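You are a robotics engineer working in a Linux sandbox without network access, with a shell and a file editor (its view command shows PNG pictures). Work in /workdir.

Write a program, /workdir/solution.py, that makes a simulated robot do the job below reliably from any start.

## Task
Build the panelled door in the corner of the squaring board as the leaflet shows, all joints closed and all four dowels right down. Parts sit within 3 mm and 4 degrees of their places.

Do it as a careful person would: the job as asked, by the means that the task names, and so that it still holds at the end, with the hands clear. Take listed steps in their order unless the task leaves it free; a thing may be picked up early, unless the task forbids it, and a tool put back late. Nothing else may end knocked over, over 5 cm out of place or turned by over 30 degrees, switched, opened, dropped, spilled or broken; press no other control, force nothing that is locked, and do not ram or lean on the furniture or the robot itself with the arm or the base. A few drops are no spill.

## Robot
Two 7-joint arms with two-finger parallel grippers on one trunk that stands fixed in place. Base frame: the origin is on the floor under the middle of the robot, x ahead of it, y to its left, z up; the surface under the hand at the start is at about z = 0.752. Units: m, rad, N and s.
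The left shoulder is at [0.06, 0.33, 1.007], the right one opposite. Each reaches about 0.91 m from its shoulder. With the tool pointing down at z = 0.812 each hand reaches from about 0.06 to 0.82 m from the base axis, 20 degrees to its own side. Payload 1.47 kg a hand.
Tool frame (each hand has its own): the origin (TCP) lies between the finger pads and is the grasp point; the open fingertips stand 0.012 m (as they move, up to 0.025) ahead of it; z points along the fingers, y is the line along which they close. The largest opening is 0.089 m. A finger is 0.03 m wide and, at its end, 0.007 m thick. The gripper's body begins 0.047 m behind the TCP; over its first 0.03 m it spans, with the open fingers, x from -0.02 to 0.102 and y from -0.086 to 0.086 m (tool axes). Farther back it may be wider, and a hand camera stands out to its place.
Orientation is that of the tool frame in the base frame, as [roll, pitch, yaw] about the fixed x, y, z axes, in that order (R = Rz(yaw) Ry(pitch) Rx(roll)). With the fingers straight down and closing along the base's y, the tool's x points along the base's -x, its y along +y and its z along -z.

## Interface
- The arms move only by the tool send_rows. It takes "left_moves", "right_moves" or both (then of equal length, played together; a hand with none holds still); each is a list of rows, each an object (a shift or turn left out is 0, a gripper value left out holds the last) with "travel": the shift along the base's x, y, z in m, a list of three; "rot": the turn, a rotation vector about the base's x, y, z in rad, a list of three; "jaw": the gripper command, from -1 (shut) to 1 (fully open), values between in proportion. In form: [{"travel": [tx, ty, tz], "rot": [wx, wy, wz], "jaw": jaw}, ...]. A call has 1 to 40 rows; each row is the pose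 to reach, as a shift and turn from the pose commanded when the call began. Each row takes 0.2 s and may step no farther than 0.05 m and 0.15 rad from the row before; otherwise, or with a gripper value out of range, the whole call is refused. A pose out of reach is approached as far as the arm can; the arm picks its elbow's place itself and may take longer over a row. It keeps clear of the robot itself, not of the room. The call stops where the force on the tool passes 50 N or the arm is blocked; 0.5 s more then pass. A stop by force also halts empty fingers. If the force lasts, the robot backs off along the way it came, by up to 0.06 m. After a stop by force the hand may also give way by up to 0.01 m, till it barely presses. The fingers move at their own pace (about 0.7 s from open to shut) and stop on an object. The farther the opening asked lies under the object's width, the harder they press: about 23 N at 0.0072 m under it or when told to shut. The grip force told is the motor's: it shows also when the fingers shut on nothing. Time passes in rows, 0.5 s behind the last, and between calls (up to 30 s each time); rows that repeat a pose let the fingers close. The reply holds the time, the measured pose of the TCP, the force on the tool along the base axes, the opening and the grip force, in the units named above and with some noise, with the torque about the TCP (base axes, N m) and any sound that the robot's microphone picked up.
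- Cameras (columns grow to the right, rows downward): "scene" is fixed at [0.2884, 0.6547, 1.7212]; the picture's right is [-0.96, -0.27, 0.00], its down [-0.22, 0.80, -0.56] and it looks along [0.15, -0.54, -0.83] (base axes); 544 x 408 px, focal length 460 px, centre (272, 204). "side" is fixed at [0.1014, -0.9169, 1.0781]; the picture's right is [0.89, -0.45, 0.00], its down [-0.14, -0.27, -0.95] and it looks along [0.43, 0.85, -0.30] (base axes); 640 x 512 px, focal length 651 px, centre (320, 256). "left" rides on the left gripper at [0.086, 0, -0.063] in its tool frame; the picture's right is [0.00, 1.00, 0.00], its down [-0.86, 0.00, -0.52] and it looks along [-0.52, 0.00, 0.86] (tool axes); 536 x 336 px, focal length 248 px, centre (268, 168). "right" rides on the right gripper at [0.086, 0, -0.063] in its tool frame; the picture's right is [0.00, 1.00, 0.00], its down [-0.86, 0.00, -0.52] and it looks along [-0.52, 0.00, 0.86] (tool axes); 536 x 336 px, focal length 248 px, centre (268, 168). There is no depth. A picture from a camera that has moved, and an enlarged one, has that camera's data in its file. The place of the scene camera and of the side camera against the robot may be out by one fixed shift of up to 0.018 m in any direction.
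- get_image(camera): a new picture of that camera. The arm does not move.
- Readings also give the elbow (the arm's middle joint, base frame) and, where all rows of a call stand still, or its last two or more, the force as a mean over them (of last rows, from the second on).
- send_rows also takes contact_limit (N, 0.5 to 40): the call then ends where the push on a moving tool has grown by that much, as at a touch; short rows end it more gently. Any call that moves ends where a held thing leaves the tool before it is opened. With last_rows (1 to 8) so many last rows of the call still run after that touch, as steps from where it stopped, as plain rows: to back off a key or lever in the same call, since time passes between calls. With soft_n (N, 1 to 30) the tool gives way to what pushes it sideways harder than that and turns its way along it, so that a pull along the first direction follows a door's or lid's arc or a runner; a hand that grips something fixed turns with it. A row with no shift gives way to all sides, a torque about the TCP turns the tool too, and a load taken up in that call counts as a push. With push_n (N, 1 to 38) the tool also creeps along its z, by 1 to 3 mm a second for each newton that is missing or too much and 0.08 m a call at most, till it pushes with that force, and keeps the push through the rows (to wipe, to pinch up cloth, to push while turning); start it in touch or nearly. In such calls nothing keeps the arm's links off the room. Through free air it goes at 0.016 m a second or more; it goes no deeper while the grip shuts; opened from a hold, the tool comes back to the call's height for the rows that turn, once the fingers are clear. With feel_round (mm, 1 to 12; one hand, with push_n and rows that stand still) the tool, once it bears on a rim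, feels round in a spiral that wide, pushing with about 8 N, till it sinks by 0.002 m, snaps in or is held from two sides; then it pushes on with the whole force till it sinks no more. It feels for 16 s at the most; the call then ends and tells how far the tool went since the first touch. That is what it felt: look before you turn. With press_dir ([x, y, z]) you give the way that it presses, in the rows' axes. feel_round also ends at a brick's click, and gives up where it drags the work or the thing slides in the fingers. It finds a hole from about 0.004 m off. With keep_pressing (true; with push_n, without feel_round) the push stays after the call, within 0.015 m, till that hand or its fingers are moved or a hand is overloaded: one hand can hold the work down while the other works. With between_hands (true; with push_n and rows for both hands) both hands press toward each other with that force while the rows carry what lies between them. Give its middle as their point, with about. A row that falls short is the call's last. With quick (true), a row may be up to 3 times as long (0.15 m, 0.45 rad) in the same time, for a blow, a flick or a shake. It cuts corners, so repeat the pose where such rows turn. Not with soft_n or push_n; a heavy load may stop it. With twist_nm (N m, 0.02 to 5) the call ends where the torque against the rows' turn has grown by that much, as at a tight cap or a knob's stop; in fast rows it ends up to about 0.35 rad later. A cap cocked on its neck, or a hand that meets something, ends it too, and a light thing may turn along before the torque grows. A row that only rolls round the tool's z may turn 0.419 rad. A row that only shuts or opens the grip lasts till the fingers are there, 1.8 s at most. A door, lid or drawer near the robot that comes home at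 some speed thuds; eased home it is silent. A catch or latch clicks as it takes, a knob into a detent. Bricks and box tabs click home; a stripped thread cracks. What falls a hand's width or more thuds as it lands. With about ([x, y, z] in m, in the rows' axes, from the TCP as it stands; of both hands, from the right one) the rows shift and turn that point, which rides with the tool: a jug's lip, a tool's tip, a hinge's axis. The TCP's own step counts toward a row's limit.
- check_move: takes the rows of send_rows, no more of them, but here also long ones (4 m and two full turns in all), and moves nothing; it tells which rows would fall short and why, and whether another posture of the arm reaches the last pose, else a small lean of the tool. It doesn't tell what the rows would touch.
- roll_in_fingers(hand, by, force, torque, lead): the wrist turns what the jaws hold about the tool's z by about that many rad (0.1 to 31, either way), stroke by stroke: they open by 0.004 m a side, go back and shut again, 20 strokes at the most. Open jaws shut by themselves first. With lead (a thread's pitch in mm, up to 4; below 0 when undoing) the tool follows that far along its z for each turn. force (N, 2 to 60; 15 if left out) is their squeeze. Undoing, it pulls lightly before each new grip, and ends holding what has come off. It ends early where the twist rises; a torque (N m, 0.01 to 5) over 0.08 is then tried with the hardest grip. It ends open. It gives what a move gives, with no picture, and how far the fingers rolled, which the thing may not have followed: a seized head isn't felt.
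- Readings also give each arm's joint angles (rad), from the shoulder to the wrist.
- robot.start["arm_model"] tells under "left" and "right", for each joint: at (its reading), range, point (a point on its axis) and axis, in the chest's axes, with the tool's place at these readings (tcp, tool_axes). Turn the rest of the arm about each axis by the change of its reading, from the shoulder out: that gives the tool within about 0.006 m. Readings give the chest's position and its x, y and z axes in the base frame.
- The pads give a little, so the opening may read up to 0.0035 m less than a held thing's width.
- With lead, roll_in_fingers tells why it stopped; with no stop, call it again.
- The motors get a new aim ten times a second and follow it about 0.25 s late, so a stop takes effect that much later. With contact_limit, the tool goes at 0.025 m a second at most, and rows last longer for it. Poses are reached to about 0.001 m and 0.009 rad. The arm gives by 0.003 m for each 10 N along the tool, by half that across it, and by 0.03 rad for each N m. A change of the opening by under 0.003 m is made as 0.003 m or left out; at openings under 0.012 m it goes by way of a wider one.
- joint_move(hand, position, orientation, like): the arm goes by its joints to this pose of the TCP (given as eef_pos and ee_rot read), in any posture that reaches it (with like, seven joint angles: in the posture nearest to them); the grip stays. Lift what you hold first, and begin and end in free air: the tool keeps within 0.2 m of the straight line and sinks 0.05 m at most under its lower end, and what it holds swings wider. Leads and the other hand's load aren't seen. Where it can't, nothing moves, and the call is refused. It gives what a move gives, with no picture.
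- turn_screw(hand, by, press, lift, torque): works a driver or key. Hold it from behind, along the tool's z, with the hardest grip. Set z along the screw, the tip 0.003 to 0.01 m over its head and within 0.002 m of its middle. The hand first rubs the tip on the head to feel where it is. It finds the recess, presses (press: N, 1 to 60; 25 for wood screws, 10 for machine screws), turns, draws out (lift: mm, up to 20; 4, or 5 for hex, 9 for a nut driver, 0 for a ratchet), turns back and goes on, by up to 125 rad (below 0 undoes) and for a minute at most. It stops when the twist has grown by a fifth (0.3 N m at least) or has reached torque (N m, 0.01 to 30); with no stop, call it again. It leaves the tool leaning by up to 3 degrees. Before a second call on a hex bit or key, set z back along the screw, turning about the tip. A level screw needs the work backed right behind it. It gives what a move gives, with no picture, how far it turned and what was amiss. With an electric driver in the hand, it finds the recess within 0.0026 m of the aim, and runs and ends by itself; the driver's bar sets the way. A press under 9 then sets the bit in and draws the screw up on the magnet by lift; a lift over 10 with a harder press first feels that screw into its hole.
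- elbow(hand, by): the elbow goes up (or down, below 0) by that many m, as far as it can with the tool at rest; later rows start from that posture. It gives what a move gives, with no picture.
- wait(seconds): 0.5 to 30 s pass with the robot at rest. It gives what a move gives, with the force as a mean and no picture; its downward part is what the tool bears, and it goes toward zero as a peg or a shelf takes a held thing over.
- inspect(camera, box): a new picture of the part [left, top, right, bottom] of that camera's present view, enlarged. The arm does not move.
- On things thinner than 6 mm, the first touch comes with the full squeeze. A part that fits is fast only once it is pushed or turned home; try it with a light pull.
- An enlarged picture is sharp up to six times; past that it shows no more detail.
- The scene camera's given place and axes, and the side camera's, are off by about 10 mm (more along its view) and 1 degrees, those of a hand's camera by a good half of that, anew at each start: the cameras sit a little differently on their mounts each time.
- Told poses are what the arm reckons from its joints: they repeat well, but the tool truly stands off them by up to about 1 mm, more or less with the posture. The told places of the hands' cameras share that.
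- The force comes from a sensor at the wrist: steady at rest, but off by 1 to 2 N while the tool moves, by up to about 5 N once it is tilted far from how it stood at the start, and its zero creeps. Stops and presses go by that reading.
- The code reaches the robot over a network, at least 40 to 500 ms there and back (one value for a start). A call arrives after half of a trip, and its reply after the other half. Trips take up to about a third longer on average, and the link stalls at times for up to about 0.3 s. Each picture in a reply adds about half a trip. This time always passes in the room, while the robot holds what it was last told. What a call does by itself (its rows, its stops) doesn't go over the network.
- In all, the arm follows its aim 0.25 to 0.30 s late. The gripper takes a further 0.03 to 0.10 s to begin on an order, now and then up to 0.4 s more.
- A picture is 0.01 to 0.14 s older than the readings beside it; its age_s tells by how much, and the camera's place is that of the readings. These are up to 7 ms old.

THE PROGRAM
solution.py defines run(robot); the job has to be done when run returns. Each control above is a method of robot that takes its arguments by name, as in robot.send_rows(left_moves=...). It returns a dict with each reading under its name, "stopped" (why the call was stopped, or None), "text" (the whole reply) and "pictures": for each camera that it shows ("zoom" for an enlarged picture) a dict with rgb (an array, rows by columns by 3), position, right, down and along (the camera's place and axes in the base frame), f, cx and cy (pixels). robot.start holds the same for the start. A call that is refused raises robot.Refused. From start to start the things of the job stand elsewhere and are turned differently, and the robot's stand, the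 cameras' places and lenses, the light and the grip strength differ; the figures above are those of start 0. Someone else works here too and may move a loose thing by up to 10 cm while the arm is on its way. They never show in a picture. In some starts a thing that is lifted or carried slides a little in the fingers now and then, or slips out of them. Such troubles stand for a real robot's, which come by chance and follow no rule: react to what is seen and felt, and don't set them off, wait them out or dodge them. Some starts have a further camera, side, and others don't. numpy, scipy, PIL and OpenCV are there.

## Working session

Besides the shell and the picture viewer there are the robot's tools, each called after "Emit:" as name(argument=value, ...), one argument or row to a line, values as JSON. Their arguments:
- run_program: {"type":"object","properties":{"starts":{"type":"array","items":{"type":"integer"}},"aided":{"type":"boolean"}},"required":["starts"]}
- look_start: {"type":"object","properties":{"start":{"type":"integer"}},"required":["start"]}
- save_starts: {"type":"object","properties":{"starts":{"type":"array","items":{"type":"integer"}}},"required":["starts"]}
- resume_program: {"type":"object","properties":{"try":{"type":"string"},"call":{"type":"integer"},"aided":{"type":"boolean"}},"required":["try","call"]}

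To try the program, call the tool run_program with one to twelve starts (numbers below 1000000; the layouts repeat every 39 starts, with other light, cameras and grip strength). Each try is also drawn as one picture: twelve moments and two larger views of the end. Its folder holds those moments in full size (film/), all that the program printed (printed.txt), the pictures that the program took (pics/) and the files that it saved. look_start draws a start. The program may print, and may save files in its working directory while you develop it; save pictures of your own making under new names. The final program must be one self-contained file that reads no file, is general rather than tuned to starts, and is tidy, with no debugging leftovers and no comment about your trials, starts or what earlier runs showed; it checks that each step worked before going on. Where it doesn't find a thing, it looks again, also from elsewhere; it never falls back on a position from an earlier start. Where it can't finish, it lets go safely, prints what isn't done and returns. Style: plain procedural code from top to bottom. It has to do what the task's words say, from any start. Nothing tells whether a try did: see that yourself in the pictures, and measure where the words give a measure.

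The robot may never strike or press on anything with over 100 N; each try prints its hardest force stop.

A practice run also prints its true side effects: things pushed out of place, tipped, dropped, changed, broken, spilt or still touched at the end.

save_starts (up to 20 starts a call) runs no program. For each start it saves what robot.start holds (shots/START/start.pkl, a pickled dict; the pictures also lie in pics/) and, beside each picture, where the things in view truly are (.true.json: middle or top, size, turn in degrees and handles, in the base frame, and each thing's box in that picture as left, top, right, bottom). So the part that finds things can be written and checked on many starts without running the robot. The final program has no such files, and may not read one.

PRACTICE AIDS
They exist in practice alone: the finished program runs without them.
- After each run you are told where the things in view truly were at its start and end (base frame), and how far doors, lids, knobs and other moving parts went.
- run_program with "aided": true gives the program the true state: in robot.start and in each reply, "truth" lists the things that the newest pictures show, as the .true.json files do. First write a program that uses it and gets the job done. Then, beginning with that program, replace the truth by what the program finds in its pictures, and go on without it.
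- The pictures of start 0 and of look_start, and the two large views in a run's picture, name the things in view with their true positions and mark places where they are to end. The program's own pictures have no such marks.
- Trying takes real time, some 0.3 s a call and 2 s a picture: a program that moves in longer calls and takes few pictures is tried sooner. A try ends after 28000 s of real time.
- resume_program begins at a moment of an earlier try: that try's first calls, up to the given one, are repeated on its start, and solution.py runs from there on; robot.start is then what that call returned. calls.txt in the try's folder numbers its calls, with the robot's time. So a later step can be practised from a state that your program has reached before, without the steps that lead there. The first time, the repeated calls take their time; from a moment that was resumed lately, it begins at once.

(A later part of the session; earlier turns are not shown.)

```bash
cd /workdir && cat src/p3_motion.py src/p4_finding.py
```

```text
# ---------------------------------------------------------------- moving

TOOL = np.diag([1.0, -1.0, -1.0, 1.0])
CAMERA_AT, CAMERA_AXIS = np.array([0.086, 0, 0.063]), np.array([-0.517, 0, -0.856])


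def command(name, **arguments):
    state["reply"] = getattr(state["robot"], name)(**arguments)


def here(hand):
    pose = frame(*state["reply"][hand + "_eef_pos"])
    pose[:3, :3] = Rotation.from_euler("xyz", state["reply"][hand + "_ee_rot"]).as_matrix()
    return state["offset"][hand] @ pose @ TOOL


def reachable(hand, pose, longest=0.632):
    x, y, z = carried(np.linalg.inv(pose), state["shoulder"][hand])
    return 0.18 < np.hypot(np.hypot(x, y) - 0.076, z - 0.2468) < longest and abs(np.arctan2(-y, -x)) < 2.75


def room(pose, opening, boxes, load=()):
    """The gap that a hand, with the boxes of what it holds, leaves to other boxes."""
    return min(clearance(placed(pose, finger_boxes(opening) + list(load)), boxes),
               clearance(placed(pose, palm_boxes(opening)), boxes) - 0.004)


def move(hand, *path, opening=None, limit=None, step=0.04):
    """Move straight from pose to pose, or work the fingers only. False where the move was stopped."""
    if opening is not None:
        state["opening"][hand] = opening
    jaw = float(np.clip(2 * state["opening"][hand] / FULL_OPENING - 1, -1, 1))
    poses, start = [], state["aim"][hand]
    for goal in path or [start]:
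        shift, spin = (goal - start)[:3, 3], turn_vector(relative(start, goal))
        count = int(np.ceil(max(1, np.linalg.norm(shift) / step, np.linalg.norm(spin) / 0.14)))
        poses += [frame(*shift * share) @ nudged(start, [0, 0, 0, *spin * share])
                  for share in np.arange(1, count + 1) / count]
        start = goal
    while poses:
        aim, batch, poses = state["aim"][hand], poses[:40], poses[40:]
        rows = [{"travel": (pose - aim)[:3, 3].tolist(), "rot": turn_vector(pose @ np.linalg.inv(aim)).tolist(),
                 "jaw": jaw} for pose in batch]
        command("send_rows", **{hand + "_moves": rows}, **({"contact_limit": limit} if limit else {}))
        if state["reply"]["stopped"]:
            state["aim"][hand] = here(hand)
            return False
        state["aim"][hand] = batch[-1]
    return True


def polar(hand, pose):
    """Radius and azimuth about the shoulder, height, turn against the azimuth, and tilt."""
    x, y = pose[:2, 3] - state["shoulder"][hand][:2]
    azimuth, yaw = np.arctan2(y, x), heading(pose)
    return np.array([np.hypot(x, y), azimuth, pose[2, 3], wrapped(yaw - azimuth), *turn_vector(frame(yaw=-yaw) @ pose)])


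def swing(hand, start, goal, inward):
    """Poses along an arc about the shoulder, drawn inward at its middle."""
    first, wrist = polar(hand, start), SIDES[hand] * state["reply"][hand + "_joint angles"][6]
    first[3] = wrist + wrapped(first[3] - wrist)
    change = polar(hand, goal) - first
    length = np.linalg.norm([abs(change[0]) + 2 * inward, change[1] * (first[0] + change[0] / 2), change[2]])
    spin = np.linalg.norm([change[1] + change[3], *change[4:]])
    path = []
    for share in np.linspace(0, 1, 2 + int(max(length / 0.033, spin / 0.125))):
        radius, azimuth, z, twist, *tilt = first + share * change
        x, y = state["shoulder"][hand][:2] + (radius - inward * np.sin(PI * share)) * turn((0, 0, azimuth))[:2, 0]
        path.append(nudged(frame(x, y, z, azimuth + twist), [0, 0, 0, *tilt]))
    return path


def travel(hand, goal, opening=None, held=None, load=()):
    """Swing to a pose by the lowest way that is clear. False where the move was stopped."""
    boxes, best = boxes_of(others(held)), None
    widest = max(state["opening"][hand], opening or 0)
    for lift, inward in itertools.product((0, 0.012, 0.025, 0.04, 0.06, 0.1), (0, 0.05, 0.12)):
        path = swing(hand, raised(state["aim"][hand], lift), raised(goal, lift), inward)
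        faults = sum(not reachable(hand, pose, 0.645) for pose in path)
        faults += sum(np.clip(0.015 - room(pose, widest, boxes, load), 0, 1) * 1000 for pose in path)
        if best is None or faults < best[0]:
            best = faults, path[0 if lift else 1:] + [goal] * bool(lift)
        if not faults:
            break
    return move(hand, *best[1], opening=opening)


def park(hand):
    x, y, z = state["shoulder"][hand]
    travel(hand, frame(x + 0.27, y + SIDES[hand] * 0.19, z), FULL_OPENING)


def use(hand):
    """Make way for this hand."""
    if state["active"] != hand:
        park(state["active"])
        state["active"] = hand


def hands():
    return sorted(SIDES, key=lambda hand: hand != state["active"])


def look(hand):
    """Let the arm settle and take a picture with its camera."""
    command("wait", seconds=0.5)
    state["aim"][hand] = here(hand)
    shot = state["robot"].get_image(camera=hand)["pictures"][hand]
    told = frame(*shot["position"])
    told[:3, :3] = Rotation.from_matrix(np.transpose([shot["right"], shot["down"], shot["along"]])).as_matrix()
    picture = {"hand": hand, "hand pose": here(hand), "opening": state["reply"][hand + "_grip_width"],
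               "told": told, "f": shot["f"], "centre": np.array([shot["cx"], shot["cy"]]) - 0.5,
               "rgb": np.asarray(shot["rgb"], np.float32)}
    mask_fingers(picture, 0.002)
    return picture


def viewpoint(hand, point, offset):
    """A pose from which the camera sees a point: at that offset from it, or as near to that as the arm gets."""
    boxes, toward = boxes_of(state["things"]), (state["shoulder"][hand] - point) * (1, 1, 0)
    sense = 1 if np.linalg.norm(toward) > 0.45 else -1
    for inward in np.arange(0, 0.6, 0.03):
        eye = point + offset + sense * inward * toward / np.linalg.norm(toward)
        options = []
        for yaw, pitch in itertools.product(np.arange(-12, 12) * PI / 12, (0, 0.15, 0.3, 0.45, 0.55, 0.75)):
            pose = frame(*eye, yaw, pitch) @ frame(*-CAMERA_AT)
            miss = np.arccos(np.clip(pose[:3, :3] @ CAMERA_AXIS @ (point - eye) / np.linalg.norm(point - eye), -1, 1))
            if miss < 0.25 + inward and reachable(hand, pose):
                options.append((miss + 0.05 * abs(yaw), pose))
        for _, pose in sorted(options, key=lambda option: option[0]):
            if room(pose, FULL_OPENING, boxes) > 0.04:
                return pose
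    raise Unfinished("a place cannot be looked at")


def look_at(hand, point, offset):
    use(hand)
    travel(hand, viewpoint(hand, np.array(point), np.array(offset)), FULL_OPENING)
    return look(hand)


# ---------------------------------------------------------------- finding things

TABLE = (0.22, 1.0, -0.78, 0.78)
DOWEL_SPOTS = [frame(x, y, 0.006) for x in (-0.022, 0.022) for y in (-0.022, 0.022)]


def trust(thing):
    """How well the pictures bear a fitted thing out, from 0 to 1."""
    side, end, holes = thing["support"]
    ends = np.fmax(end, holes) if np.isfinite(end) or np.isfinite(holes) else 0
    return min(np.nan_to_num(side), ends, 3 * thing["seen"], 1 if np.isnan(holes) else holes + 0.4)


def identify(pictures, kind, pose, around):
    """Fit a part, telling by the holes which way a stile lies and which kind a rail is."""
    thing = fit(pictures, kind, pose, around, 0.005)
    if kind == "stile":
        turned = fit(pictures, kind, thing["pose"] @ frame(yaw=PI), around, 0.002)
        return max(thing, turned, key=lambda one: np.nan_to_num(one["support"][HOLE]))
    if kind.endswith("rail"):
        drilled = fit(pictures, "end rail", thing["pose"], around, 0.002)
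        return drilled if drilled["support"][HOLE] > 0.45 else fit(pictures, "lock rail", thing["pose"], around, 0.002)
    return thing


def detect(pictures, kind, z, region, around):
    """The parts of a kind that the pictures show beside the things around, the surest first."""
    found = []
    for score, pose in search(pictures, kind, z, region, obstacles(around, z)):
        thing = identify(pictures, kind, pose, around)
        thing["merit"] = score * trust(thing)
        if thing["kind"] == kind and trust(thing) > 0.55 and abs(grounded(thing["pose"])[2, 3] - z) < 0.001:
            found.append(thing)
    kept = []
    for thing in sorted(found, key=lambda one: -one["merit"]):
        if clearance(boxes_of([thing]), obstacles(around + kept, z)) > -0.003:
            kept.append(thing)
    return kept


def find_board(hand, pictures):
    """Find the board with one hand's camera, and from it how that camera sits on its mount."""
    for picture in pictures:
        mask_fingers(picture, 0.008)
    for _, pose in search(pictures, "board", BOARD_TOP, (0.45, 0.95, -0.3, 0.4), [], (PI - 0.4, PI + 0.4), 3):
        board = fit(pictures, "board", pose, [], 0.008)
        middle = carried(board["pose"], (0.14, 0.14, 0))
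        views = pictures + [look_at(hand, middle, offset) for offset in ((0, -0.155, 0.26), (0.13, 0, 0.23), (0, 0.155, 0.26))]
        for picture in views:
            mask_fingers(picture, 0.008)
        calibrate(hand, views, [board], (0.014, 0.014, 0.01, 0.007, 0.005, 0.003, 0.002, 0.002))
        for picture in views:
            mask_fingers(picture, 0.002)
        board = fit(views, "board", board["pose"], [], 0.002)
        if trust(board) > 0.6:
            return board
        state["mount"][hand] = np.eye(4)
    raise Unfinished("the squaring board was not found")


def sweep_table(hand, shift=0.0):
    """Pictures of one hand's half of the table."""
    spots = ((0.48, 0.5), (0.72, 0.38), (0.45, 0.22), (0.66, 0.02))
    return [look_at(hand, (x - shift, SIDES[hand] * (y + shift), TABLE_TOP), (0.03, shift, 0.39)) for x, y in spots]


def survey():
    """Find the board, the leaflet and all the parts."""
    pictures = []
    for hand in hands():
        views = sweep_table(hand)
        board = find_board(hand, views)
        if all_of("board"):
            state["offset"][hand] = on_board(0, 0) @ np.linalg.inv(board["pose"])
            state["aim"][hand] = here(hand)
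        else:
            state["things"].append(board)
        pictures += views
    stands = [fit(pictures, "leaflet", pose, others(), 0.006)
              for _, pose in search(pictures, "leaflet", TABLE_TOP, TABLE, boxes_of(others()), (-0.6, 0.6), 4)]
    fixed = others() + [stand for stand in sorted(stands, key=lambda one: -one["seen"])[:1] if stand["support"][END] > 0.5]
    for shift in (0.06, -0.06, None):
        state["things"] = list(fixed)
        for kind, count in COUNTS.items():
            state["things"] += detect(pictures, kind, TABLE_TOP, TABLE, others())[:count]
        missing = [kind for kind, count in COUNTS.items() if sum(one["merit"] > 0.3 for one in all_of(kind)) < count]
        if not missing or shift is None:
            break
        pictures += [picture for hand in hands() for picture in sweep_table(hand, shift)]
    for kind, count in COUNTS.items():
        if len(all_of(kind)) < count:
            raise Unfinished(f"a {kind} was not found")
    state["things"] += [{"kind": "dowel", "pose": all_of("holder")[0]["pose"] @ spot, "spot": spot} for spot in DOWEL_SPOTS]


def confirm(pictures, thing, reach=0.005):
    """Update a thing's pose if the pictures show it about where it was."""
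    found = fit(pictures, thing["kind"], thing["pose"], others(thing), reach)
    if trust(found) > 0.55:
        thing.update(found)
    return trust(found) > 0.55


def find_again(hand, thing):
    """Look for a part round its last place, from several sides."""
    x, y, z = thing["pose"][:3, 3]
    pictures = []
    for offset in ((0.04, 0, 0.3), (0, 0.14, 0.3), (0, -0.14, 0.3), (-0.08, 0, 0.38)):
        pictures.append(look_at(hand, (x, y, z), offset))
        if confirm(pictures[-1:], thing):
            return
        span = 0.12 + 0.04 * len(pictures)
        found = [one for level in (TABLE_TOP, BOARD_TOP) for one in
                 detect(pictures, thing["kind"], level, (x - span, x + span, y - span, y + span), others(thing))]
        if found:
            thing.update(max(found, key=lambda one: one["merit"]), groove=False)
            return
    raise Unfinished(f"a {thing['kind']} is lost")


def groove_depth(picture, rail, side):
    """How much darker one flank of a rail is at half height than above and below; nan where it is not seen well."""
    x, z = np.meshgrid(np.linspace(-0.05, 0.05, 21), np.linspace(0.001, 0.019, 19))
    points = carried(rail["pose"], np.dstack([x, np.full_like(x, side * 0.02), z]))
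    pixels = project(picture, points)
    shown = in_view(picture, points[4] + side * 0.001 * rail["pose"][:3, 1], near_boxes(rail, others()))
    if shown.sum() < 8 or np.linalg.norm(pixels[0, 10] - pixels[-1, 10]) < 7:
        return np.nan
    profile = np.log(sample(picture["rgb"], pixels)[:, shown, 0].mean(axis=1) + 10)
    return max(min(profile[:i].max(), profile[i:].max()) - profile[i] for i in range(6, 13))


def find_groove(hand, rail):
    """Look at the flanks of an end rail and turn its frame so that the groove lies toward -y."""
    depths = {}
    for side, away in ((1, 0.13), (-1, 0.13), (1, 0.09), (-1, 0.09)):
        middle = carried(rail["pose"], (0, 0, 0.01))
        picture = look_at(hand, middle, rail["pose"][:3, :3] @ (0, side * away, 0.17))
        if not confirm([picture], rail):
            find_again(hand, rail)
            return
        depth = groove_depth(picture, rail, side)
        if np.isfinite(depth):
            depths[side] = depth
        if len(depths) == 2:
            break
    if depths:
        if depths.get(1, 0.1) > depths.get(-1, 0.1):
            rail["pose"] = rail["pose"] @ frame(yaw=PI)
        rail["groove"] = True
```

```bash
cd /workdir && cat src/p5_handling.py src/p6_job.py
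```

```text
# ---------------------------------------------------------------- handling parts

WIDTHS = {"stile": 0.04, "end rail": 0.04, "lock rail": 0.04, "muntin": 0.03, "panel": 0.058, "dowel": 0.01}
HOVER = 0.1


@functools.cache
def grips(kind):
    """Ways to grip a part, the plainest first: cost, the hand's pose in the part's frame as it takes the part and
    once the part has lined up with the pads, and the opening to come with."""
    width, options = WIDTHS[kind], []
    to_tcp = frame(z=fingertip(width))
    if kind == "dowel":
        for yaw, pitch, margin in itertools.product(np.arange(8) * PI / 4, (0, 0.17, 0.35, 0.52), (0.014, 0.008)):
            grip = frame(0, 0, 0.032, yaw, pitch) @ to_tcp
            options.append((2.5 * pitch + (margin < 0.01), grip, grip, width + margin))
        return sorted(options, key=lambda option: option[0])
    shifts = {"stile": 0.03, "muntin": 0.01, "panel": 0.01}.get(kind, 0.02) * np.arange(-2, 3)
    flank = 0.0126 if kind == "panel" else 0.02
    for shift, yaw, pitch, roll, (height, cost), margin in itertools.product(
            shifts, (0, PI), 0.174 * np.arange(-3, 4), 0.065 * np.arange(-4, 5),
            ((0.003, 0), (0.008, 0.6), (0.014, 2)), (0.014, 0.008)):
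        margin += 0.017 * abs(roll)
        height += 0.015 * abs(np.sin(pitch)) + (width + margin) / 2 * abs(roll)
        if height + width / 2 * abs(roll) < flank - 0.0045 + 0.009 * abs(np.sin(pitch)):
            cost += abs(shift) / shifts[-1] + 2.5 * abs(pitch) + 15 * abs(roll) + (margin < 0.0139)
            options.append((cost, frame(shift, 0, height, yaw, pitch, roll) @ to_tcp,
                            frame(shift, 0, height, yaw, pitch) @ to_tcp, width + margin))
    return sorted(options, key=lambda option: option[0])


def plan(thing, goals, start=None):
    """The best hand and grip to take a part to one of the goals; None where there is none."""
    start = thing["pose"] if start is None else start
    before, after = (obstacles(others(thing), pose[2, 3]) for pose in (start, goals[0]))
    best = {"cost": np.inf}
    for cost, grip, held, opening in grips(thing["kind"]):
        if cost >= best["cost"]:
            break
        for hand in hands():
            if not reachable(hand, start @ grip):
                continue
            ends = [goal for goal in goals if reachable(hand, goal @ held)]
            first_gap = room(start @ grip, opening, before) if ends else 0
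            for goal in ends if first_gap > 0.001 else []:
                total = cost + 0.7 * (hand != state["active"]) + 500 * max(0, 0.006 - first_gap)
                total += 0.1 * (polar(hand, start @ grip)[3] ** 2 + polar(hand, goal @ held)[3] ** 2)
                gap = room(goal @ held, WIDTHS[thing["kind"]] + 0.01, after) if total < best["cost"] else 0
                total += 500 * max(0, 0.004 - gap)
                if gap > 0.001 and total < best["cost"]:
                    best = {"cost": total, "thing": thing, "hand": hand, "grip": grip, "held": held,
                            "opening": opening, "goal": goal}
    return best if "hand" in best else None


def holding(way):
    return abs(state["reply"][way["hand"] + "_grip_width"] - WIDTHS[way["thing"]["kind"]] + 0.001) < 0.004


def held_pose(way):
    return here(way["hand"]) @ np.linalg.inv(way["held"])


def close_on(way):
    """Go down from the hover and grip. Where that fails, go back up."""
    hand, pose = way["hand"], way["thing"]["pose"] @ way["grip"]
    if move(hand, pose @ frame(z=0.035), opening=way["opening"]) and move(hand, pose, limit=5):
        move(hand, opening=WIDTHS[way["thing"]["kind"]] - 0.009)
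        if holding(way):
            state["way"] = way
            return True
        move(hand, opening=max(way["opening"], state["reply"][hand + "_grip_width"] + 0.008))
    move(hand, pose @ frame(z=HOVER))
    return False


def take(way):
    """Look at a part from above and grip it. Where that fails, find out where it lies now."""
    hand, thing = way["hand"], way["thing"]
    planned = thing["pose"]
    use(hand)
    travel(hand, planned @ way["grip"] @ frame(z=HOVER), FULL_OPENING)
    if confirm([look(hand)], thing) or thing.pop("still", False):
        if distance(planned, thing["pose"]) > 0.005:
            return False
        if close_on(way):
            return True
    find_again(hand, thing)
    thing["still"] = distance(planned, thing["pose"]) < 0.004
    return False


def let_go(way):
    hand = way["hand"]
    state["way"] = None
    move(hand, opening=WIDTHS[way["thing"]["kind"]] + 0.01)
    move(hand, state["aim"][hand] @ frame(z=0.05))


def release(way):
    """Let go of a part and see where it lies."""
    hand, thing = way["hand"], way["thing"]
    thing["pose"] = grounded(held_pose(way))
    let_go(way)
    move(hand, state["aim"][hand] @ frame(z=HOVER - 0.05), opening=FULL_OPENING)
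    if not confirm([look(hand)], thing, 0.008):
        find_again(hand, thing)


def carry(way):
    """Lift the part in the hand and lay it down at its goal."""
    hand, thing, goal = way["hand"], way["thing"], way["goal"] @ way["held"]
    load = placed(np.linalg.inv(way["held"]), BOXES[thing["kind"]])
    if move(hand, raised(state["aim"][hand], 0.025)) and holding(way):
        travel(hand, raised(goal, 0.02), held=thing, load=load)
    if holding(way):
        aim = state["aim"][hand]
        move(hand, raised(aim, grounded(held_pose(way))[2, 3] - held_pose(way)[2, 3] - 0.003), limit=3)
    release(way)


def both_ways(kind, pose):
    return [pose] if kind in ("stile", "end rail") else [pose, pose @ frame(yaw=PI)]


def lies_at(thing, pose, shift, angle):
    return any(distance(thing["pose"], one) < shift and abs(heading(relative(one, thing["pose"]))) < angle
               for one in both_ways(thing["kind"], pose))


def plan_by_stopover(thing, goals):
    """A way to a free place on the board from which the part can be taken on to one of the goals."""
    boxes = obstacles(others(thing), BOARD_TOP)
    for u, v, yaw in itertools.product((0.2, 0.245, 0.15), (0.145, 0.1, 0.19), np.arange(4) * PI / 2):
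        stop = on_board(u, v, yaw)
        if clearance(placed(stop, BOXES[thing["kind"]]), boxes) > 0.012 and plan(thing, goals, stop):
            way = plan(thing, [stop])
            if way:
                return way
    return None


def nearer_hand(pose):
    return min(hands(), key=lambda hand: np.linalg.norm(pose[:3, 3] - state["shoulder"][hand]))


def choose(kind, pose):
    """The loose part of a kind that is easiest to take to a pose."""
    loose = [thing for thing in all_of(kind) if "slot" not in thing]
    ways = [plan(thing, [pose, pose @ frame(yaw=PI)]) or {"cost": 50} for thing in loose]
    return min(zip(loose, ways), key=lambda pair: pair[1]["cost"] + 5 * distance(pair[0]["pose"], pose))[0]


def fetch(thing, pose, shift=0.012, angle=0.15):
    """See to it that a part lies on the board, that near to a pose."""
    goals = both_ways(thing["kind"], pose)
    for _ in range(12):
        if thing["kind"] == "end rail" and not thing.get("groove"):
            find_groove(nearer_hand(thing["pose"]), thing)
        elif lies_at(thing, pose, shift, angle):
            return
        else:
            way = plan(thing, goals) or plan_by_stopover(thing, goals)
            if way is None:
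                raise Unfinished(f"a {thing['kind']} cannot be gripped where it lies")
            if take(way):
                carry(way)
    raise Unfinished(f"a {thing['kind']} could not be brought to the board")


def grab(thing, entry, end):
    """Bring a part to its entry on the board and grip it there, to slide it on to the end pose."""
    for _ in range(5):
        fetch(thing, entry)
        way = plan(thing, [min(both_ways(thing["kind"], end), key=lambda one: abs(heading(relative(one, thing["pose"]))))])
        if way and take(way):
            return way
    raise Unfinished(f"a {thing['kind']} could not be gripped on the board")


def lead(way, u, v, limit=8):
    """Slide the part in the hand to a place on the board. False where something stopped it."""
    yaw = heading(relative(on_board(0, 0), way["goal"]))
    return move(way["hand"], on_board(u, v, yaw) @ way["held"], limit=limit, step=0.004)


def push(face, run_up, opening, beyond=0.003, height=0.003):
    """Push a face along the x axis of its final pose, with the edges of both fingers. Gives how far short it stays."""
    for pitch, hand in itertools.product((0, 0.08, 0.16, 0.25), hands()):
        grip = frame(z=height + 0.03 * np.sin(pitch), pitch=pitch) @ frame(-0.0147, 0, fingertip(opening))
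        start, end = face @ frame(-run_up) @ grip, face @ frame(beyond) @ grip
        if reachable(hand, start) and reachable(hand, end):
            break
    use(hand)
    travel(hand, raised(start, 0.04), opening)
    if not move(hand, start, limit=4):
        move(hand, raised(start, 0.04))
        return run_up
    move(hand, end, limit=8, step=0.004)
    short = -relative(face, here(hand) @ np.linalg.inv(grip))[0, 3]
    back = face @ frame(-short - 0.005) @ grip
    move(hand, back, raised(back, 0.05))
    return short


def push_in(thing, slot, half_depth, opening, beyond):
    """Push a part from behind until it lies at its slot. Gives how far short it stays."""
    u, v = board_place(slot)
    rear = max(board_place(frame(*corner))[0] for item in boxes_of([thing]) for corner in corners(*item))
    across = board_place(thing["pose"])[1]
    short = push(on_board(u + half_depth, across, PI), rear - u - half_depth + 0.008, opening, beyond)
    thing["pose"] = on_board(u + max(short, 0), across, heading(relative(on_board(0, 0), slot)))
    return short


def inspect(thing):
    """Look at a part on the board from above."""
    hand = state["active"]
    if not confirm([look_at(hand, thing["pose"][:3, 3], (0.04, 0, 0.22))], thing):
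        find_again(hand, thing)


# ---------------------------------------------------------------- the job

BAYS = (0.0825, 0.2075)
HOLES = [(u, v) for u in (0.025, 0.177) for v in (0.02, 0.27)]


def set_first_stile():
    slot, entry = on_board(0.02, 0.145, PI / 2), on_board(0.22, 0.156, PI / 2)
    stile = choose("stile", entry)
    for _ in range(4):
        if not lies_at(stile, slot, 0.025, 0.1):
            fetch(stile, entry, 0.006, 0.06)
        if push_in(stile, slot, 0.02, 0.07, 0.003) < 0.004:
            u, v = board_place(stile["pose"])
            short = push(on_board(0.022, 0.29, -PI / 2), v - 0.145 + 0.008, 0.01, height=0.01)
            stile["pose"] = on_board(u, 0.145 + max(short, 0), PI / 2)
            push_in(stile, slot, 0.02, 0.07, 0.003)
        inspect(stile)
        if lies_at(stile, slot, 0.0025, 0.02):
            stile["slot"] = slot
            return
    raise Unfinished("the first stile does not sit in the corner")


def set_rail(kind, v, yaw):
    slot, entry = on_board(0.101, v, yaw), on_board(0.15, np.clip(v, 0.045, 0.26), yaw)
    rail = choose(kind, entry)
    for _ in range(3):
        way, lane = grab(rail, entry, slot), v
        if v < 0.03:
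            lead(way, 0.14, v + 0.008)
            lead(way, 0.14, v - 0.003, 4)
            lane = board_place(held_pose(way))[1]
        for offset in (0.0003, 0.002, -0.0015, 0.004):
            lead(way, 0.136, lane + offset)
            lead(way, 0.098, lane + offset)
            if board_place(held_pose(way))[0] < 0.104 or not holding(way):
                break
        else:
            lead(way, 0.15, lane + offset)
        release(way)
        if lies_at(rail, slot, 0.004, 0.05):
            rail["slot"] = slot
            return
    raise Unfinished(f"a {kind} does not go into the stile")


def enter_bay(way, v):
    """Slide a panel or muntin in between the rails. A muntin first eases their tenons apart with its own."""
    lead(way, 0.226, v)
    if way["thing"]["kind"] == "panel":
        return lead(way, 0.165, v)
    if not (lead(way, 0.205, v + 0.001) and lead(way, 0.181, v + 0.001)):
        return False
    for offset in (-0.0015, 0.0055, 0.0018):
        lead(way, 0.181, v + offset, 4)
    return lead(way, 0.165, v + 0.0018) and lead(way, 0.14, v + 0.0008)


def set_in_bay(kind, u, v):
    slot, entry = on_board(u, v, PI / 2), on_board(0.235, v, PI / 2)
    thing = choose(kind, entry)
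    for _ in range(4):
        if board_place(thing["pose"])[0] > 0.172 or abs(board_place(thing["pose"])[1] - v) > 0.005:
            way = grab(thing, entry, on_board(0.165 if kind == "panel" else 0.14, v, PI / 2))
            for offset in (0.0005, 0.0025, -0.0012, 0.0045):
                if enter_bay(way, v + offset) or not holding(way):
                    break
                lead(way, 0.23, v + offset)
            release(way)
        if board_place(thing["pose"])[0] < 0.172 and abs(board_place(thing["pose"])[1] - v) < 0.005:
            push_in(thing, slot, WIDTHS[kind] / 2, 0.05, 0.0)
            inspect(thing)
        if lies_at(thing, slot, 0.005, 0.06) and board_place(thing["pose"])[0] < u + 0.002:
            thing["slot"] = slot
            return
    raise Unfinished(f"a {kind} does not go in between the rails")


def square_up():
    """Push the frame against the left fence."""
    return push(on_board(0.101, 0.29, -PI / 2), 0.012, 0.07, 0.004, 0.01)


def set_second_stile():
    slot, entry = on_board(0.182, 0.145, -PI / 2), on_board(0.24, 0.145, -PI / 2)
    stile = choose("stile", entry)
    fetch(stile, entry)
    for offset in (0.0005, 0.002, -0.001, 0.0035, -0.0025):
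        square_up()
        way = grab(stile, entry if board_place(stile["pose"])[0] > 0.225 else stile["pose"], on_board(0.214, 0.145, -PI / 2))
        lead(way, 0.22, 0.145 + offset)
        lead(way, 0.214, 0.145 + offset)
        release(way)
        if push_in(stile, slot, 0.02, 0.07, 0.003) < 0.004:
            square_up()
            push_in(stile, slot, 0.02, 0.07, 0.003)
        inspect(stile)
        if lies_at(stile, slot, 0.003, 0.02):
            stile["slot"] = slot
            return
    raise Unfinished("the second stile does not go onto the tenons")


def any_turn(pose):
    return [pose @ frame(yaw=yaw) for yaw in np.arange(12) * PI / 6]


def take_dowel(way):
    """Look at a dowel's holder or hole and grip the dowel."""
    hand, dowel, holder = way["hand"], way["thing"], all_of("holder")[0]
    use(hand)
    planned = dowel["pose"]
    travel(hand, planned @ way["grip"] @ frame(z=HOVER), FULL_OPENING)
    picture = look(hand)
    if "spot" in dowel:
        if not confirm([picture], holder):
            find_again(hand, holder)
        for one in all_of("dowel"):
            if "spot" in one:
                one["pose"] = holder["pose"] @ one["spot"]
    return distance(planned, dowel["pose"]) < 0.005 and close_on(way)


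def drop_in(way):
    """Carry the dowel in the hand to its hole and let it down."""
    hand, dowel = way["hand"], way["thing"]
    dowel.pop("spot", None)
    load = placed(np.linalg.inv(way["held"]), BOXES["dowel"])
    move(hand, raised(state["aim"][hand], 0.035))
    travel(hand, raised(way["goal"] @ way["held"], 0.04), held=dowel, load=load)
    look(hand)
    for x, y in ((0, 0), (2.5, 0), (-2.5, 0), (0, 2.5), (0, -2.5), (5, 0), (-5, 0)):
        goal = way["goal"] @ way["held"] @ frame(x / 1000, y / 1000)
        move(hand, raised(goal, 0.027))
        move(hand, raised(goal, -0.002), limit=5, step=0.004)
        if held_pose(way)[2, 3] < BOARD_TOP + 0.008:
            break
    dowel["pose"] = way["goal"]
    let_go(way)


def press_down(way):
    """Press on a dowel with the shut fingers. Gives how far it stands above its place."""
    hand = way["hand"]
    top = raised(way["goal"] @ way["held"], 0.018) @ frame(z=fingertip(0) - fingertip(0.01))
    move(hand, raised(top, 0.025), opening=0.002)
    move(hand, raised(top, -0.004), limit=6, step=0.004)
    proud = here(hand)[2, 3] - top[2, 3]
    move(hand, raised(top, 0.04))
    return proud


def set_dowels():
    holder = all_of("holder")[0]
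    holes = sorted((on_board(u, v) for u, v in HOLES), key=lambda pose: -distance(pose, holder["pose"]))
    for number, hole_pose in enumerate(holes):
        dowel = choose("dowel", hole_pose)
        for _ in range(8):
            way = plan(dowel, any_turn(hole_pose))
            for stop in holes[:number:-1]:
                if way is None and plan(dowel, any_turn(hole_pose), stop):
                    way = plan(dowel, any_turn(stop))
            if way is None:
                raise Unfinished("a dowel cannot be taken to its hole")
            if take_dowel(way):
                drop_in(way)
                if distance(way["goal"], hole_pose) < 0.001 and abs(press_down(way)) < 0.003:
                    dowel["slot"] = hole_pose
                    break
        else:
            raise Unfinished("a dowel does not go down")


STEPS = [
    ("finding the parts", survey, ()),
    ("the first stile", set_first_stile, ()),
    ("the left rail", set_rail, ("end rail", 0.02, PI)),
    ("the right rail", set_rail, ("end rail", 0.27, 0.0)),
    ("the lock rail", set_rail, ("lock rail", 0.145, 0.0)),
    *((f"the {side} {name}", set_in_bay, (name.split()[-1], u, v))
      for name, u in (("far panel", 0.063), ("muntin", 0.101), ("near panel", 0.139))
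      for side, v in zip(("left", "right"), BAYS)),
    ("the second stile", set_second_stile, ()),
    ("the dowels", set_dowels, ()),
]


def begin(robot):
    state.update(robot=robot, reply=robot.start, things=[], way=None, active="right",
                 mount={hand: np.eye(4) for hand in SIDES}, offset={hand: np.eye(4) for hand in SIDES},
                 opening={hand: FULL_OPENING for hand in SIDES})
    state["aim"] = {hand: here(hand) for hand in SIDES}
    state["shoulder"] = {hand: np.add(robot.start["chest position"], robot.start["arm_model"][hand]["point"][0])
                         for hand in SIDES}


def clear_away():
    """Set down whatever is held and take the hands away."""
    hand, way = state["active"], state["way"]
    if way:
        move(hand, raised(state["aim"][hand], min(0, TABLE_TOP - held_pose(way)[2, 3])), limit=3)
        let_go(way)
    park(hand)


def run(robot):
    begin(robot)
    done = 0
    try:
        park("left")
        for _, step, arguments in STEPS:
            step(*arguments)
            done += 1
    except (Unfinished, robot.Refused) as trouble:
        print(f"Stopped: {trouble}. Not done: {', '.join(name for name, _, _ in STEPS[done:])}.")
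    clear_away()
```

```bash
cd /workdir && cat dev/tail.py dev/lg.sh dev/sh.py dev/m0.py; ls runs dev shots
```

```text
# ======== development tail
import pickle, time, traceback, os
np.set_printoptions(suppress=True, linewidth=200)
DEV = {"n": 0, "truth": [], "shots": [], "depth": 0}
KN = {'door stile': 'stile', 'end rail': 'end rail', 'lock rail': 'lock rail', 'short muntin': 'muntin', 'raised panel': 'panel', 'peg holder': 'holder', 'leaflet': 'leaflet', 'walnut dowel': 'dowel'}
def log(*a):
    with open('log.txt', 'a') as f: print(' ' * DEV['depth'] + ' '.join(map(str, a)), file=f)
def show(p):
    if p is None: return '-'
    if all_of('board') and -.05 < board_place(p)[0] < .33 and -.05 < board_place(p)[1] < .33:
        q = relative(on_board(0, 0), p); return 'B(%.1f %.1f %.1f %.1f)' % (*q[:3, 3] * 1e3, np.degrees(heading(q)))
    return '(%.1f %.1f %.1f %.1f)' % (*p[:3, 3] * 1e3, np.degrees(heading(p)))
def true_of(t):
    c = [q for q in DEV['truth'] if KN.get(q['name']) == t['kind']]
    if not c: return ''
    q = min(c, key=lambda q: np.linalg.norm(np.array(q['centre'][:2]) - t['pose'][:2, 3]))
    e = relative(t['pose'], frame(*q['centre'][:2], q['foot_top_z'][0], np.radians(q['yaw'] + (90 if 'rail' in q['name'] else 0))))
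    return 'truth-est(%.1f %.1f %.1f %.0f tilt %s)' % (*e[:3, 3] * 1e3, np.degrees(heading(e)), q['tilt'])
class Spy:
    def __init__(s, r): s.r = r; s.start = r.start; s.Refused = r.Refused
    def __getattr__(s, name):
        def f(**k):
            r = getattr(s.r, name)(**k); DEV['n'] += 1
            if r.get('truth') is not None and r.get('pictures'): DEV['truth'] = r['truth']
            if name == 'send_rows':
                h = 'left' if 'left_moves' in k else 'right'; state['reply'] = r; q = r[h + '_joint angles']
                snd = [l for l in r['text'].split('\n') if any(w in l.lower() for w in ('sound', 'thud', 'click', 'short'))]
                log('#%d' % DEV['n'], h[0], len(k[h + '_moves']), 'L%s' % k.get('contact_limit', ''), show(here(h)), 'F', r[h + '_force'], 'w', r[h + '_grip_width'], r[h + '_finger_force'], 'j3,5,7 %.2f %.2f %.2f' % (q[2], q[4], q[6]), 't', r['time_s'], (r['stopped'] or '')[:110], *snd)
            return r
        return f
def traced(name, before, after):
    inner = globals()[name]
    def f(*a, **k):
        log('>' + name, before(*a, **k)); DEV['depth'] += 1
        try: r = inner(*a, **k)
        finally: DEV['depth'] -= 1
        if after: log('<' + name, after(r, *a, **k))
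        return r
    globals()[name] = f
def wayinfo(w, *a):
    g = w['grip']; r = Rotation.from_matrix(g[:3, :3]).as_euler('ZYX', degrees=True)
    return '%s %s cost %.1f shift %.0f z %.1f ypr %s open %.0f from %s to %s' % (w['hand'], w['thing']['kind'], w['cost'], g[0, 3] * 1e3, g[2, 3] * 1e3, np.round(r), w['opening'] * 1e3, show(w['thing']['pose']), show(w['goal']))
_look, _confirm, _depth, _move = look, confirm, groove_depth, move
def look(hand):
    p = _look(hand)
    DEV['shots'].append({**{k: v for k, v in p.items() if k not in ('rgb', 'clear')}, 'n': DEV['n'], 'truth': DEV['truth'], 'things': [dict(t) for t in state['things']]})
    pickle.dump((DEV['shots'], state['mount'], state['offset']), open('shots.pkl', 'wb'))
    log('#%d picture' % DEV['n'], hand)
    return p
def confirm(pictures, thing, reach=0.005):
    f = fit(pictures, thing['kind'], thing['pose'], others(thing), reach); old = thing['pose']
    r = _confirm(pictures, thing, reach)
    log('confirm', r, thing['kind'], show(f['pose']), 'moved %.1f' % (distance(old, f['pose']) * 1e3), np.round(f['support'], 2), round(f['seen'], 2), true_of(f))
    return r
def groove_depth(p, rail, side):
    d = _depth(p, rail, side); log('groove', side, round(float(d), 3), true_of(rail)); return d
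def move(hand, *path, **k):
    r = _move(hand, *path, **k)
    if r and path and distance(here(hand), path[-1]) > .003: log('!! OFF', np.round((here(hand) - path[-1])[:3, 3] * 1e3, 1), np.round(turn_vector(relative(path[-1], here(hand))), 3))
    return r
for _n in ('take', 'take_dowel'): traced(_n, wayinfo, lambda r, *a: r)
for _n in ('carry', 'drop_in'): traced(_n, lambda w: '', None)
traced('press_down', lambda w: '', lambda r, w: round(r * 1e3, 1))
traced('find_again', lambda h, t: (h, t['kind'], show(t['pose'])), lambda r, h, t: (show(t['pose']), true_of(t)))
traced('push', lambda face, *a, **k: (show(face), np.round(a, 4)), lambda r, *a, **k: 'short %.1f' % (r * 1e3))
def stepper(i, name, step):
    def f(*a):
        if i < FIRST or i > LAST: return
        log('==== step', i, name, 'after call', DEV['n'], 'real', round(time.time() - DEV['t0']), 'cpu', round(time.process_time()))
        pickle.dump(({k: v for k, v in state.items() if k not in ('robot', 'reply')}, DEV['n']), open('state%d.pkl' % i, 'wb'))
        step(*a)
        if i == 0:
            for t in state['things']: log(t['kind'], np.round(t['pose'][:2, 3], 4), round(np.degrees(heading(t['pose']))), np.round(t.get('support', 0), 2), round(float(t.get('merit', 0)), 2))
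            log('offset', np.round(state['offset']['left'][:2, 3] * 1e3, 1))
    return f
STEPS = [(n, stepper(i, n, s), a) for i, (n, s, a) in enumerate(STEPS)]
_run, _begin, _park = run, begin, park
def begin(robot):
    if not RESUME: return _begin(robot)
    saved, DEV['n'] = pickle.load(open('/workdir/runs/%s/state%d.pkl' % (RESUME, FIRST), 'rb'))
    state.update(saved, robot=robot, reply=robot.start)
    if 'left_eef_pos' not in robot.start: command('wait', seconds=.5)
    def once(h): globals()['park'] = _park
    globals()['park'] = once
def run(robot):
    DEV['t0'] = time.time()
    try: _run(Spy(robot))
    except Exception: log(traceback.format_exc()); print(traceback.format_exc()[-600:])
    log('==== end', DEV['n'], 'real', round(time.time() - DEV['t0']), 'cpu', round(time.process_time()))
#!/bin/bash
# compact log: lg.sh run [from-step-regex]
sed -n "/==== step ${2:-0} /,/==== step ${3:-99} /p" /workdir/runs/$1/log.txt | sed 's/ j3,5,7 [-0-9. ]* t / t /; s/stopped in row \([0-9]*\) ([a-z]* hand): the force on the tool changed.*/STOP\1/' | grep -v ' picture ' | cut -c1-180
import pickle,glob,sys,time,re
exec(open('/tmp/main.py').read())
from PIL import Image
np.set_printoptions(suppress=True,linewidth=200)
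def load(run):
    S,state['mount'],state['offset']=pickle.load(open(f'/workdir/runs/{run}/shots.pkl','rb'))
    F=[f for f in sorted(glob.glob(f'/workdir/runs/{run}/pics/*.png'),key=lambda f:int(f.split('/')[-1].split('_')[0])) if not f.split('/')[-1].startswith('000') and ('left' in f or 'right' in f)]
    F=F[-len(S):] if len(F)>len(S)+1 else F
    for s,f in zip(S,F): s['file']=f
    return {s['n']:s for s in S}
def pic(s):
    s['rgb']=np.asarray(Image.open(s['file']).convert('RGB'),'f4');mask_fingers(s,.002);state['things']=s['things'];return s
def draw(p,things,sc=2):
    im=cv2.resize(p['rgb'].astype('u1'),None,fx=sc,fy=sc,interpolation=cv2.INTER_CUBIC)
    for t in things:
        if t['kind'] not in EDGES: continue
        P,sl,off,g=find_edges(p,t,.0015,near_boxes(t,[o for o in things if o is not t]))
        for u,o in zip(project(p,P),off):
            cv2.circle(im,tuple(((u+.5)*sc*16-8).astype(int)),14,(0,255,0) if abs(o)<1 else (255,0,255),-1,cv2.LINE_AA,4)
    return im
def sheet(ims,cols,out='/tmp/a.png'):
    ims=list(ims)+[np.zeros_like(ims[0])]*(-len(ims)%cols)
    Image.fromarray(np.vstack([np.hstack(ims[i:i+cols]) for i in range(0,len(ims),cols)]).astype('u1')).save(out)
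if __name__=='__main__' and sys.argv[0].endswith('sh.py'):
    S=load(sys.argv[1]);N=list(map(int,sys.argv[3:]));sc=float(sys.argv[2])
    ims=[]
    for n in N:
        im=cv2.resize(pic(S[n])['rgb'].astype('u1'),None,fx=sc,fy=sc,interpolation=cv2.INTER_CUBIC);cv2.putText(im,str(n),(4,16),0,.55,(255,0,255),1);ims.append(im)
    sheet(ims,min(len(N),int(3/sc)))
import numpy as np, time, pickle, os
from scipy.spatial.transform import Rotation
W={'aim':{},'jaw':{'left':.0887,'right':.0887}}
SIDE={'left':1,'right':-1}
DOWN=np.diag([1.,-1,-1,1])
def frame(x=0,y=0,z=0,yaw=0,pitch=0,roll=0):
    T=np.eye(4);T[:3,:3]=Rotation.from_euler('ZYX',[yaw,-pitch,roll]).as_matrix();T[:3,3]=x,y,z
    return T
def turn(w): return Rotation.from_rotvec(w).as_matrix()
def rotvec(R): return Rotation.from_matrix(R).as_rotvec()
def tip(w): return 0.055*np.sqrt(1-((w/2-0.009)/0.055)**2)-0.0298
def fk(h,q):
    m=W['model'][h]
    R=np.eye(3);t=np.array([0,0,1.007]);ax=[];pt=[]
    for i in range(7):
        a=np.array(m['axis'][i]);a/=np.linalg.norm(a);p=np.array(m['point'][i])
        ax.append(R@a);pt.append(R@p+t)
        Q=turn(a*(q[i]-m['at'][i]))
        t=t+R@(p-Q@p);R=R@Q
    p=R@m['tcp']+t
    ax=np.array(ax)
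    return p,R@np.array(m['tool_axes']).T,np.vstack([np.cross(ax,p-np.array(pt)).T,ax.T])
def ik(h,H):
    s=SIDE[h];p=H[:3,3];R=(H@DOWN)[:3,:3]
    az=np.arctan2(p[1]-s*0.33,p[0]-0.06)
    yaw=(np.arctan2(R[1,0],R[0,0])-az+np.pi)%(2*np.pi)-np.pi
    q=np.array([-s*az,0.4,0,1.8,0,0.94,s*yaw])
    for _ in range(40):
        p1,R1,J=fk(h,q)
        e=np.r_[p-p1,rotvec(R@R1.T)]
        if np.abs(e).max()<1e-5: break
        J[:,2]=0
        d=J.T@np.linalg.solve(J@J.T+1e-4*np.eye(6),e)
        q+=d*min(1,0.5/np.abs(d).max())
    return q
def here(h):
    r=W['r'];T=np.eye(4);T[:3,:3]=Rotation.from_euler('xyz',r[h+'_ee_rot']).as_matrix();T[:3,3]=r[h+'_eef_pos']
    return T@DOWN
def call(name,h,**kw):
    t=time.time();r=W['r']=getattr(W['robot'],name)(**kw);W['n']=W.get('n',0)+1
    W['last']=(name,time.time()-t)
def report(h,H):
    r=W['r'];T=here(h);b=np.linalg.inv(W['B'])@T
    print(W['n'],W['last'][0][:5],h[0],'uvz',np.round(b[:3,3]*1000,1),'err',np.round((T-H)[:3,3]*1000,1),np.round(rotvec(T[:3,:3]@H[:3,:3].T),3),(r['stopped'] or '')[:16],'F',r[h+'_force'],'w',r[h+'_grip_width'],r[h+'_finger_force'],'t',r['time_s'],'real',round(W['last'][1],1),*[l for l in r['text'].split('\n') if 'sound' in l.lower() or 'click' in l.lower()])
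def jm(h,H):
    call('joint_move',h,hand=h,position=H[:3,3].tolist(),orientation=Rotation.from_matrix((H@DOWN)[:3,:3]).as_euler('xyz').tolist(),like=ik(h,H).tolist())
    W['aim'][h]=H;report(h,H)
def move(h,*path,width=None,step=0.03,hold=0,**kw):
    A=W['aim'][h];rows=[];P=A
    if width is not None: W['jaw'][h]=width
    for Q in path or [A]:
        d=(Q-P)[:3,3];w=rotvec(Q[:3,:3]@P[:3,:3].T)
        n=int(max(1,np.ceil(np.linalg.norm(d)/step),np.ceil(np.linalg.norm(w)/0.14)))
        for i in range(1,n+1):
            rows.append({'travel':((P-A)[:3,3]+d*i/n).tolist(),'rot':rotvec(turn(w*i/n)@P[:3,:3]@A[:3,:3].T).tolist(),'jaw':float(np.clip(W['jaw'][h]/.04435-1,-1,1))})
        P=Q
    call('send_rows',h,**{h+'_moves':rows+rows[-1:]*hold},**kw)
    report(h,P)
    if W['r']['stopped'] or 'push_n' in kw:
        d=(P-A)[:3,3];T=here(h);P=P.copy()
        if len(path)==1 and 'soft_n' not in kw and 'feel_round' not in kw:
            d/=np.linalg.norm(d)+1e-9;P[:3,3]=A[:3,3]+d*(d@(T-A)[:3,3])
        else: P=T
    W['aim'][h]=P
    return W['r']['stopped']
def up(H,dz): return frame(z=dz)@H
def snap(h,box=None):
    r=W['robot'].get_image(camera=h) if box is None else W['robot'].inspect(camera=h,box=box)
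    W['n']+=1
    c=list(r['pictures'].values())[0]
    W.setdefault('shots',[]).append((h,here(h),c,r.get('truth')));pickle.dump(W['shots'],open('shots.pkl','wb'))
    print(W['n'],'snap',h,'cam in hand',np.round((np.linalg.inv(here(h))@[*c['position'],1])[:3]*1000,2))
    return c
def begin(robot):
    W['robot']=robot;W['r']=robot.start;W['n']=0
    W['model']=robot.start.get('arm_model') or MODEL
    if 'left_eef_pos' not in robot.start: call('wait','left',seconds=.5)
    for h in SIDE: W['aim'][h]=here(h)
MODEL={'left': {'at': [-0.74508, -0.25342, -0.05463, 2.20034, -0.01449, 1.1952, 2.34991], 'range': [[-3.05433, 3.05433], [-2.02458, 2.05949], [-3.05433, 3.05433], [-0.05236, 3.15905], [-3.05433, 3.05433], [-1.65806, 3.10669], [-3.05433, 3.05433]], 'point': [[0.06, 0.33, 0.0], [0.06, 0.33, 0.0], [0.006, 0.2802, 0.2836], [0.0414, 0.3167, 0.2968], [0.2842, 0.5646, 0.243], [0.2842, 0.5646, 0.243], [0.3375, 0.6187, 0.1459]], 'axis': [[0.0, 0.0, -1.0], [-0.678, 0.735, 0.0], [0.1843, 0.17, -0.9681], [-0.7159, 0.6981, -0.0137], [-0.6529, -0.6623, 0.3676], [-0.7122, 0.702, -0.0002], [0.0004, 0.0007, 1.0]], 'slides': [False, False, False, False, False, False, False], 'tcp': [0.3374, 0.6186, -0.0039], 'tool_axes': [[-1.0, -0.0009, 0.0004], [-0.0009, 1.0, -0.0007], [-0.0004, -0.0007, -1.0]]}, 'right': {'at': [0.74176, -0.1405, -0.2344, 2.01847, -0.03438, 1.25978, -2.62148], 'range': [[-3.05433, 3.05433], [-2.02458, 2.05949], [-3.05433, 3.05433], [-0.05236, 3.15905], [-3.05433, 3.05433], [-1.65806, 3.10669], [-3.05433, 3.05433]], 'point': [[0.06, -0.33, 0.0], [0.06, -0.33, 0.0], [0.0298, -0.3577, 0.2901], [0.0753, -0.3325, 0.2973], [0.3801, -0.161, 0.2663], [0.3801, -0.161, 0.2663], [0.4461, -0.1233, 0.1693]], 'axis': [[0.0, 0.0, 1.0], [-0.6756, 0.7373, 0.0], [-0.1032, -0.0946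, 0.9902], [-0.4876, 0.8725, 0.0325], [0.8262, 0.4731, -0.3058], [-0.497, 0.8678, -0.0002], [0.0003, -0.0001, -1.0]], 'slides': [False, False, False, False, False, False, False], 'tcp': [0.4462, -0.1233, 0.0195], 'tool_axes': [[-1.0, 0.0, -0.0003], [0.0, 1.0, -0.0001], [0.0003, -0.0001, -1.0]]}}
dev:
ba0.pkl
ba0.py
base0.py
base1.py
cal.pkl
fit0.py
layouts.pkl
lg.sh
m0.py
mont.py
objs.pkl
ortho.py
pt.py
sh.py
t1.py
tail.py
vt.py
vt1.py
vt2.py
vt3.py

runs:
002_start0
003_start0
004_start0
005_start0
006_start0
007_start0
008_start0
009_start0
010_start0
011_start0
012_start1
012_start10
012_start11
012_start13
012_start2
012_start3
012_start4
012_start5
012_start6
012_start7
012_start8
012_start9
013_start0
013_start1
013_start2

shots:
0
1
10
11
12
13
14
15
16
17
18
19
2
3
4
5
6
7
8
9
```

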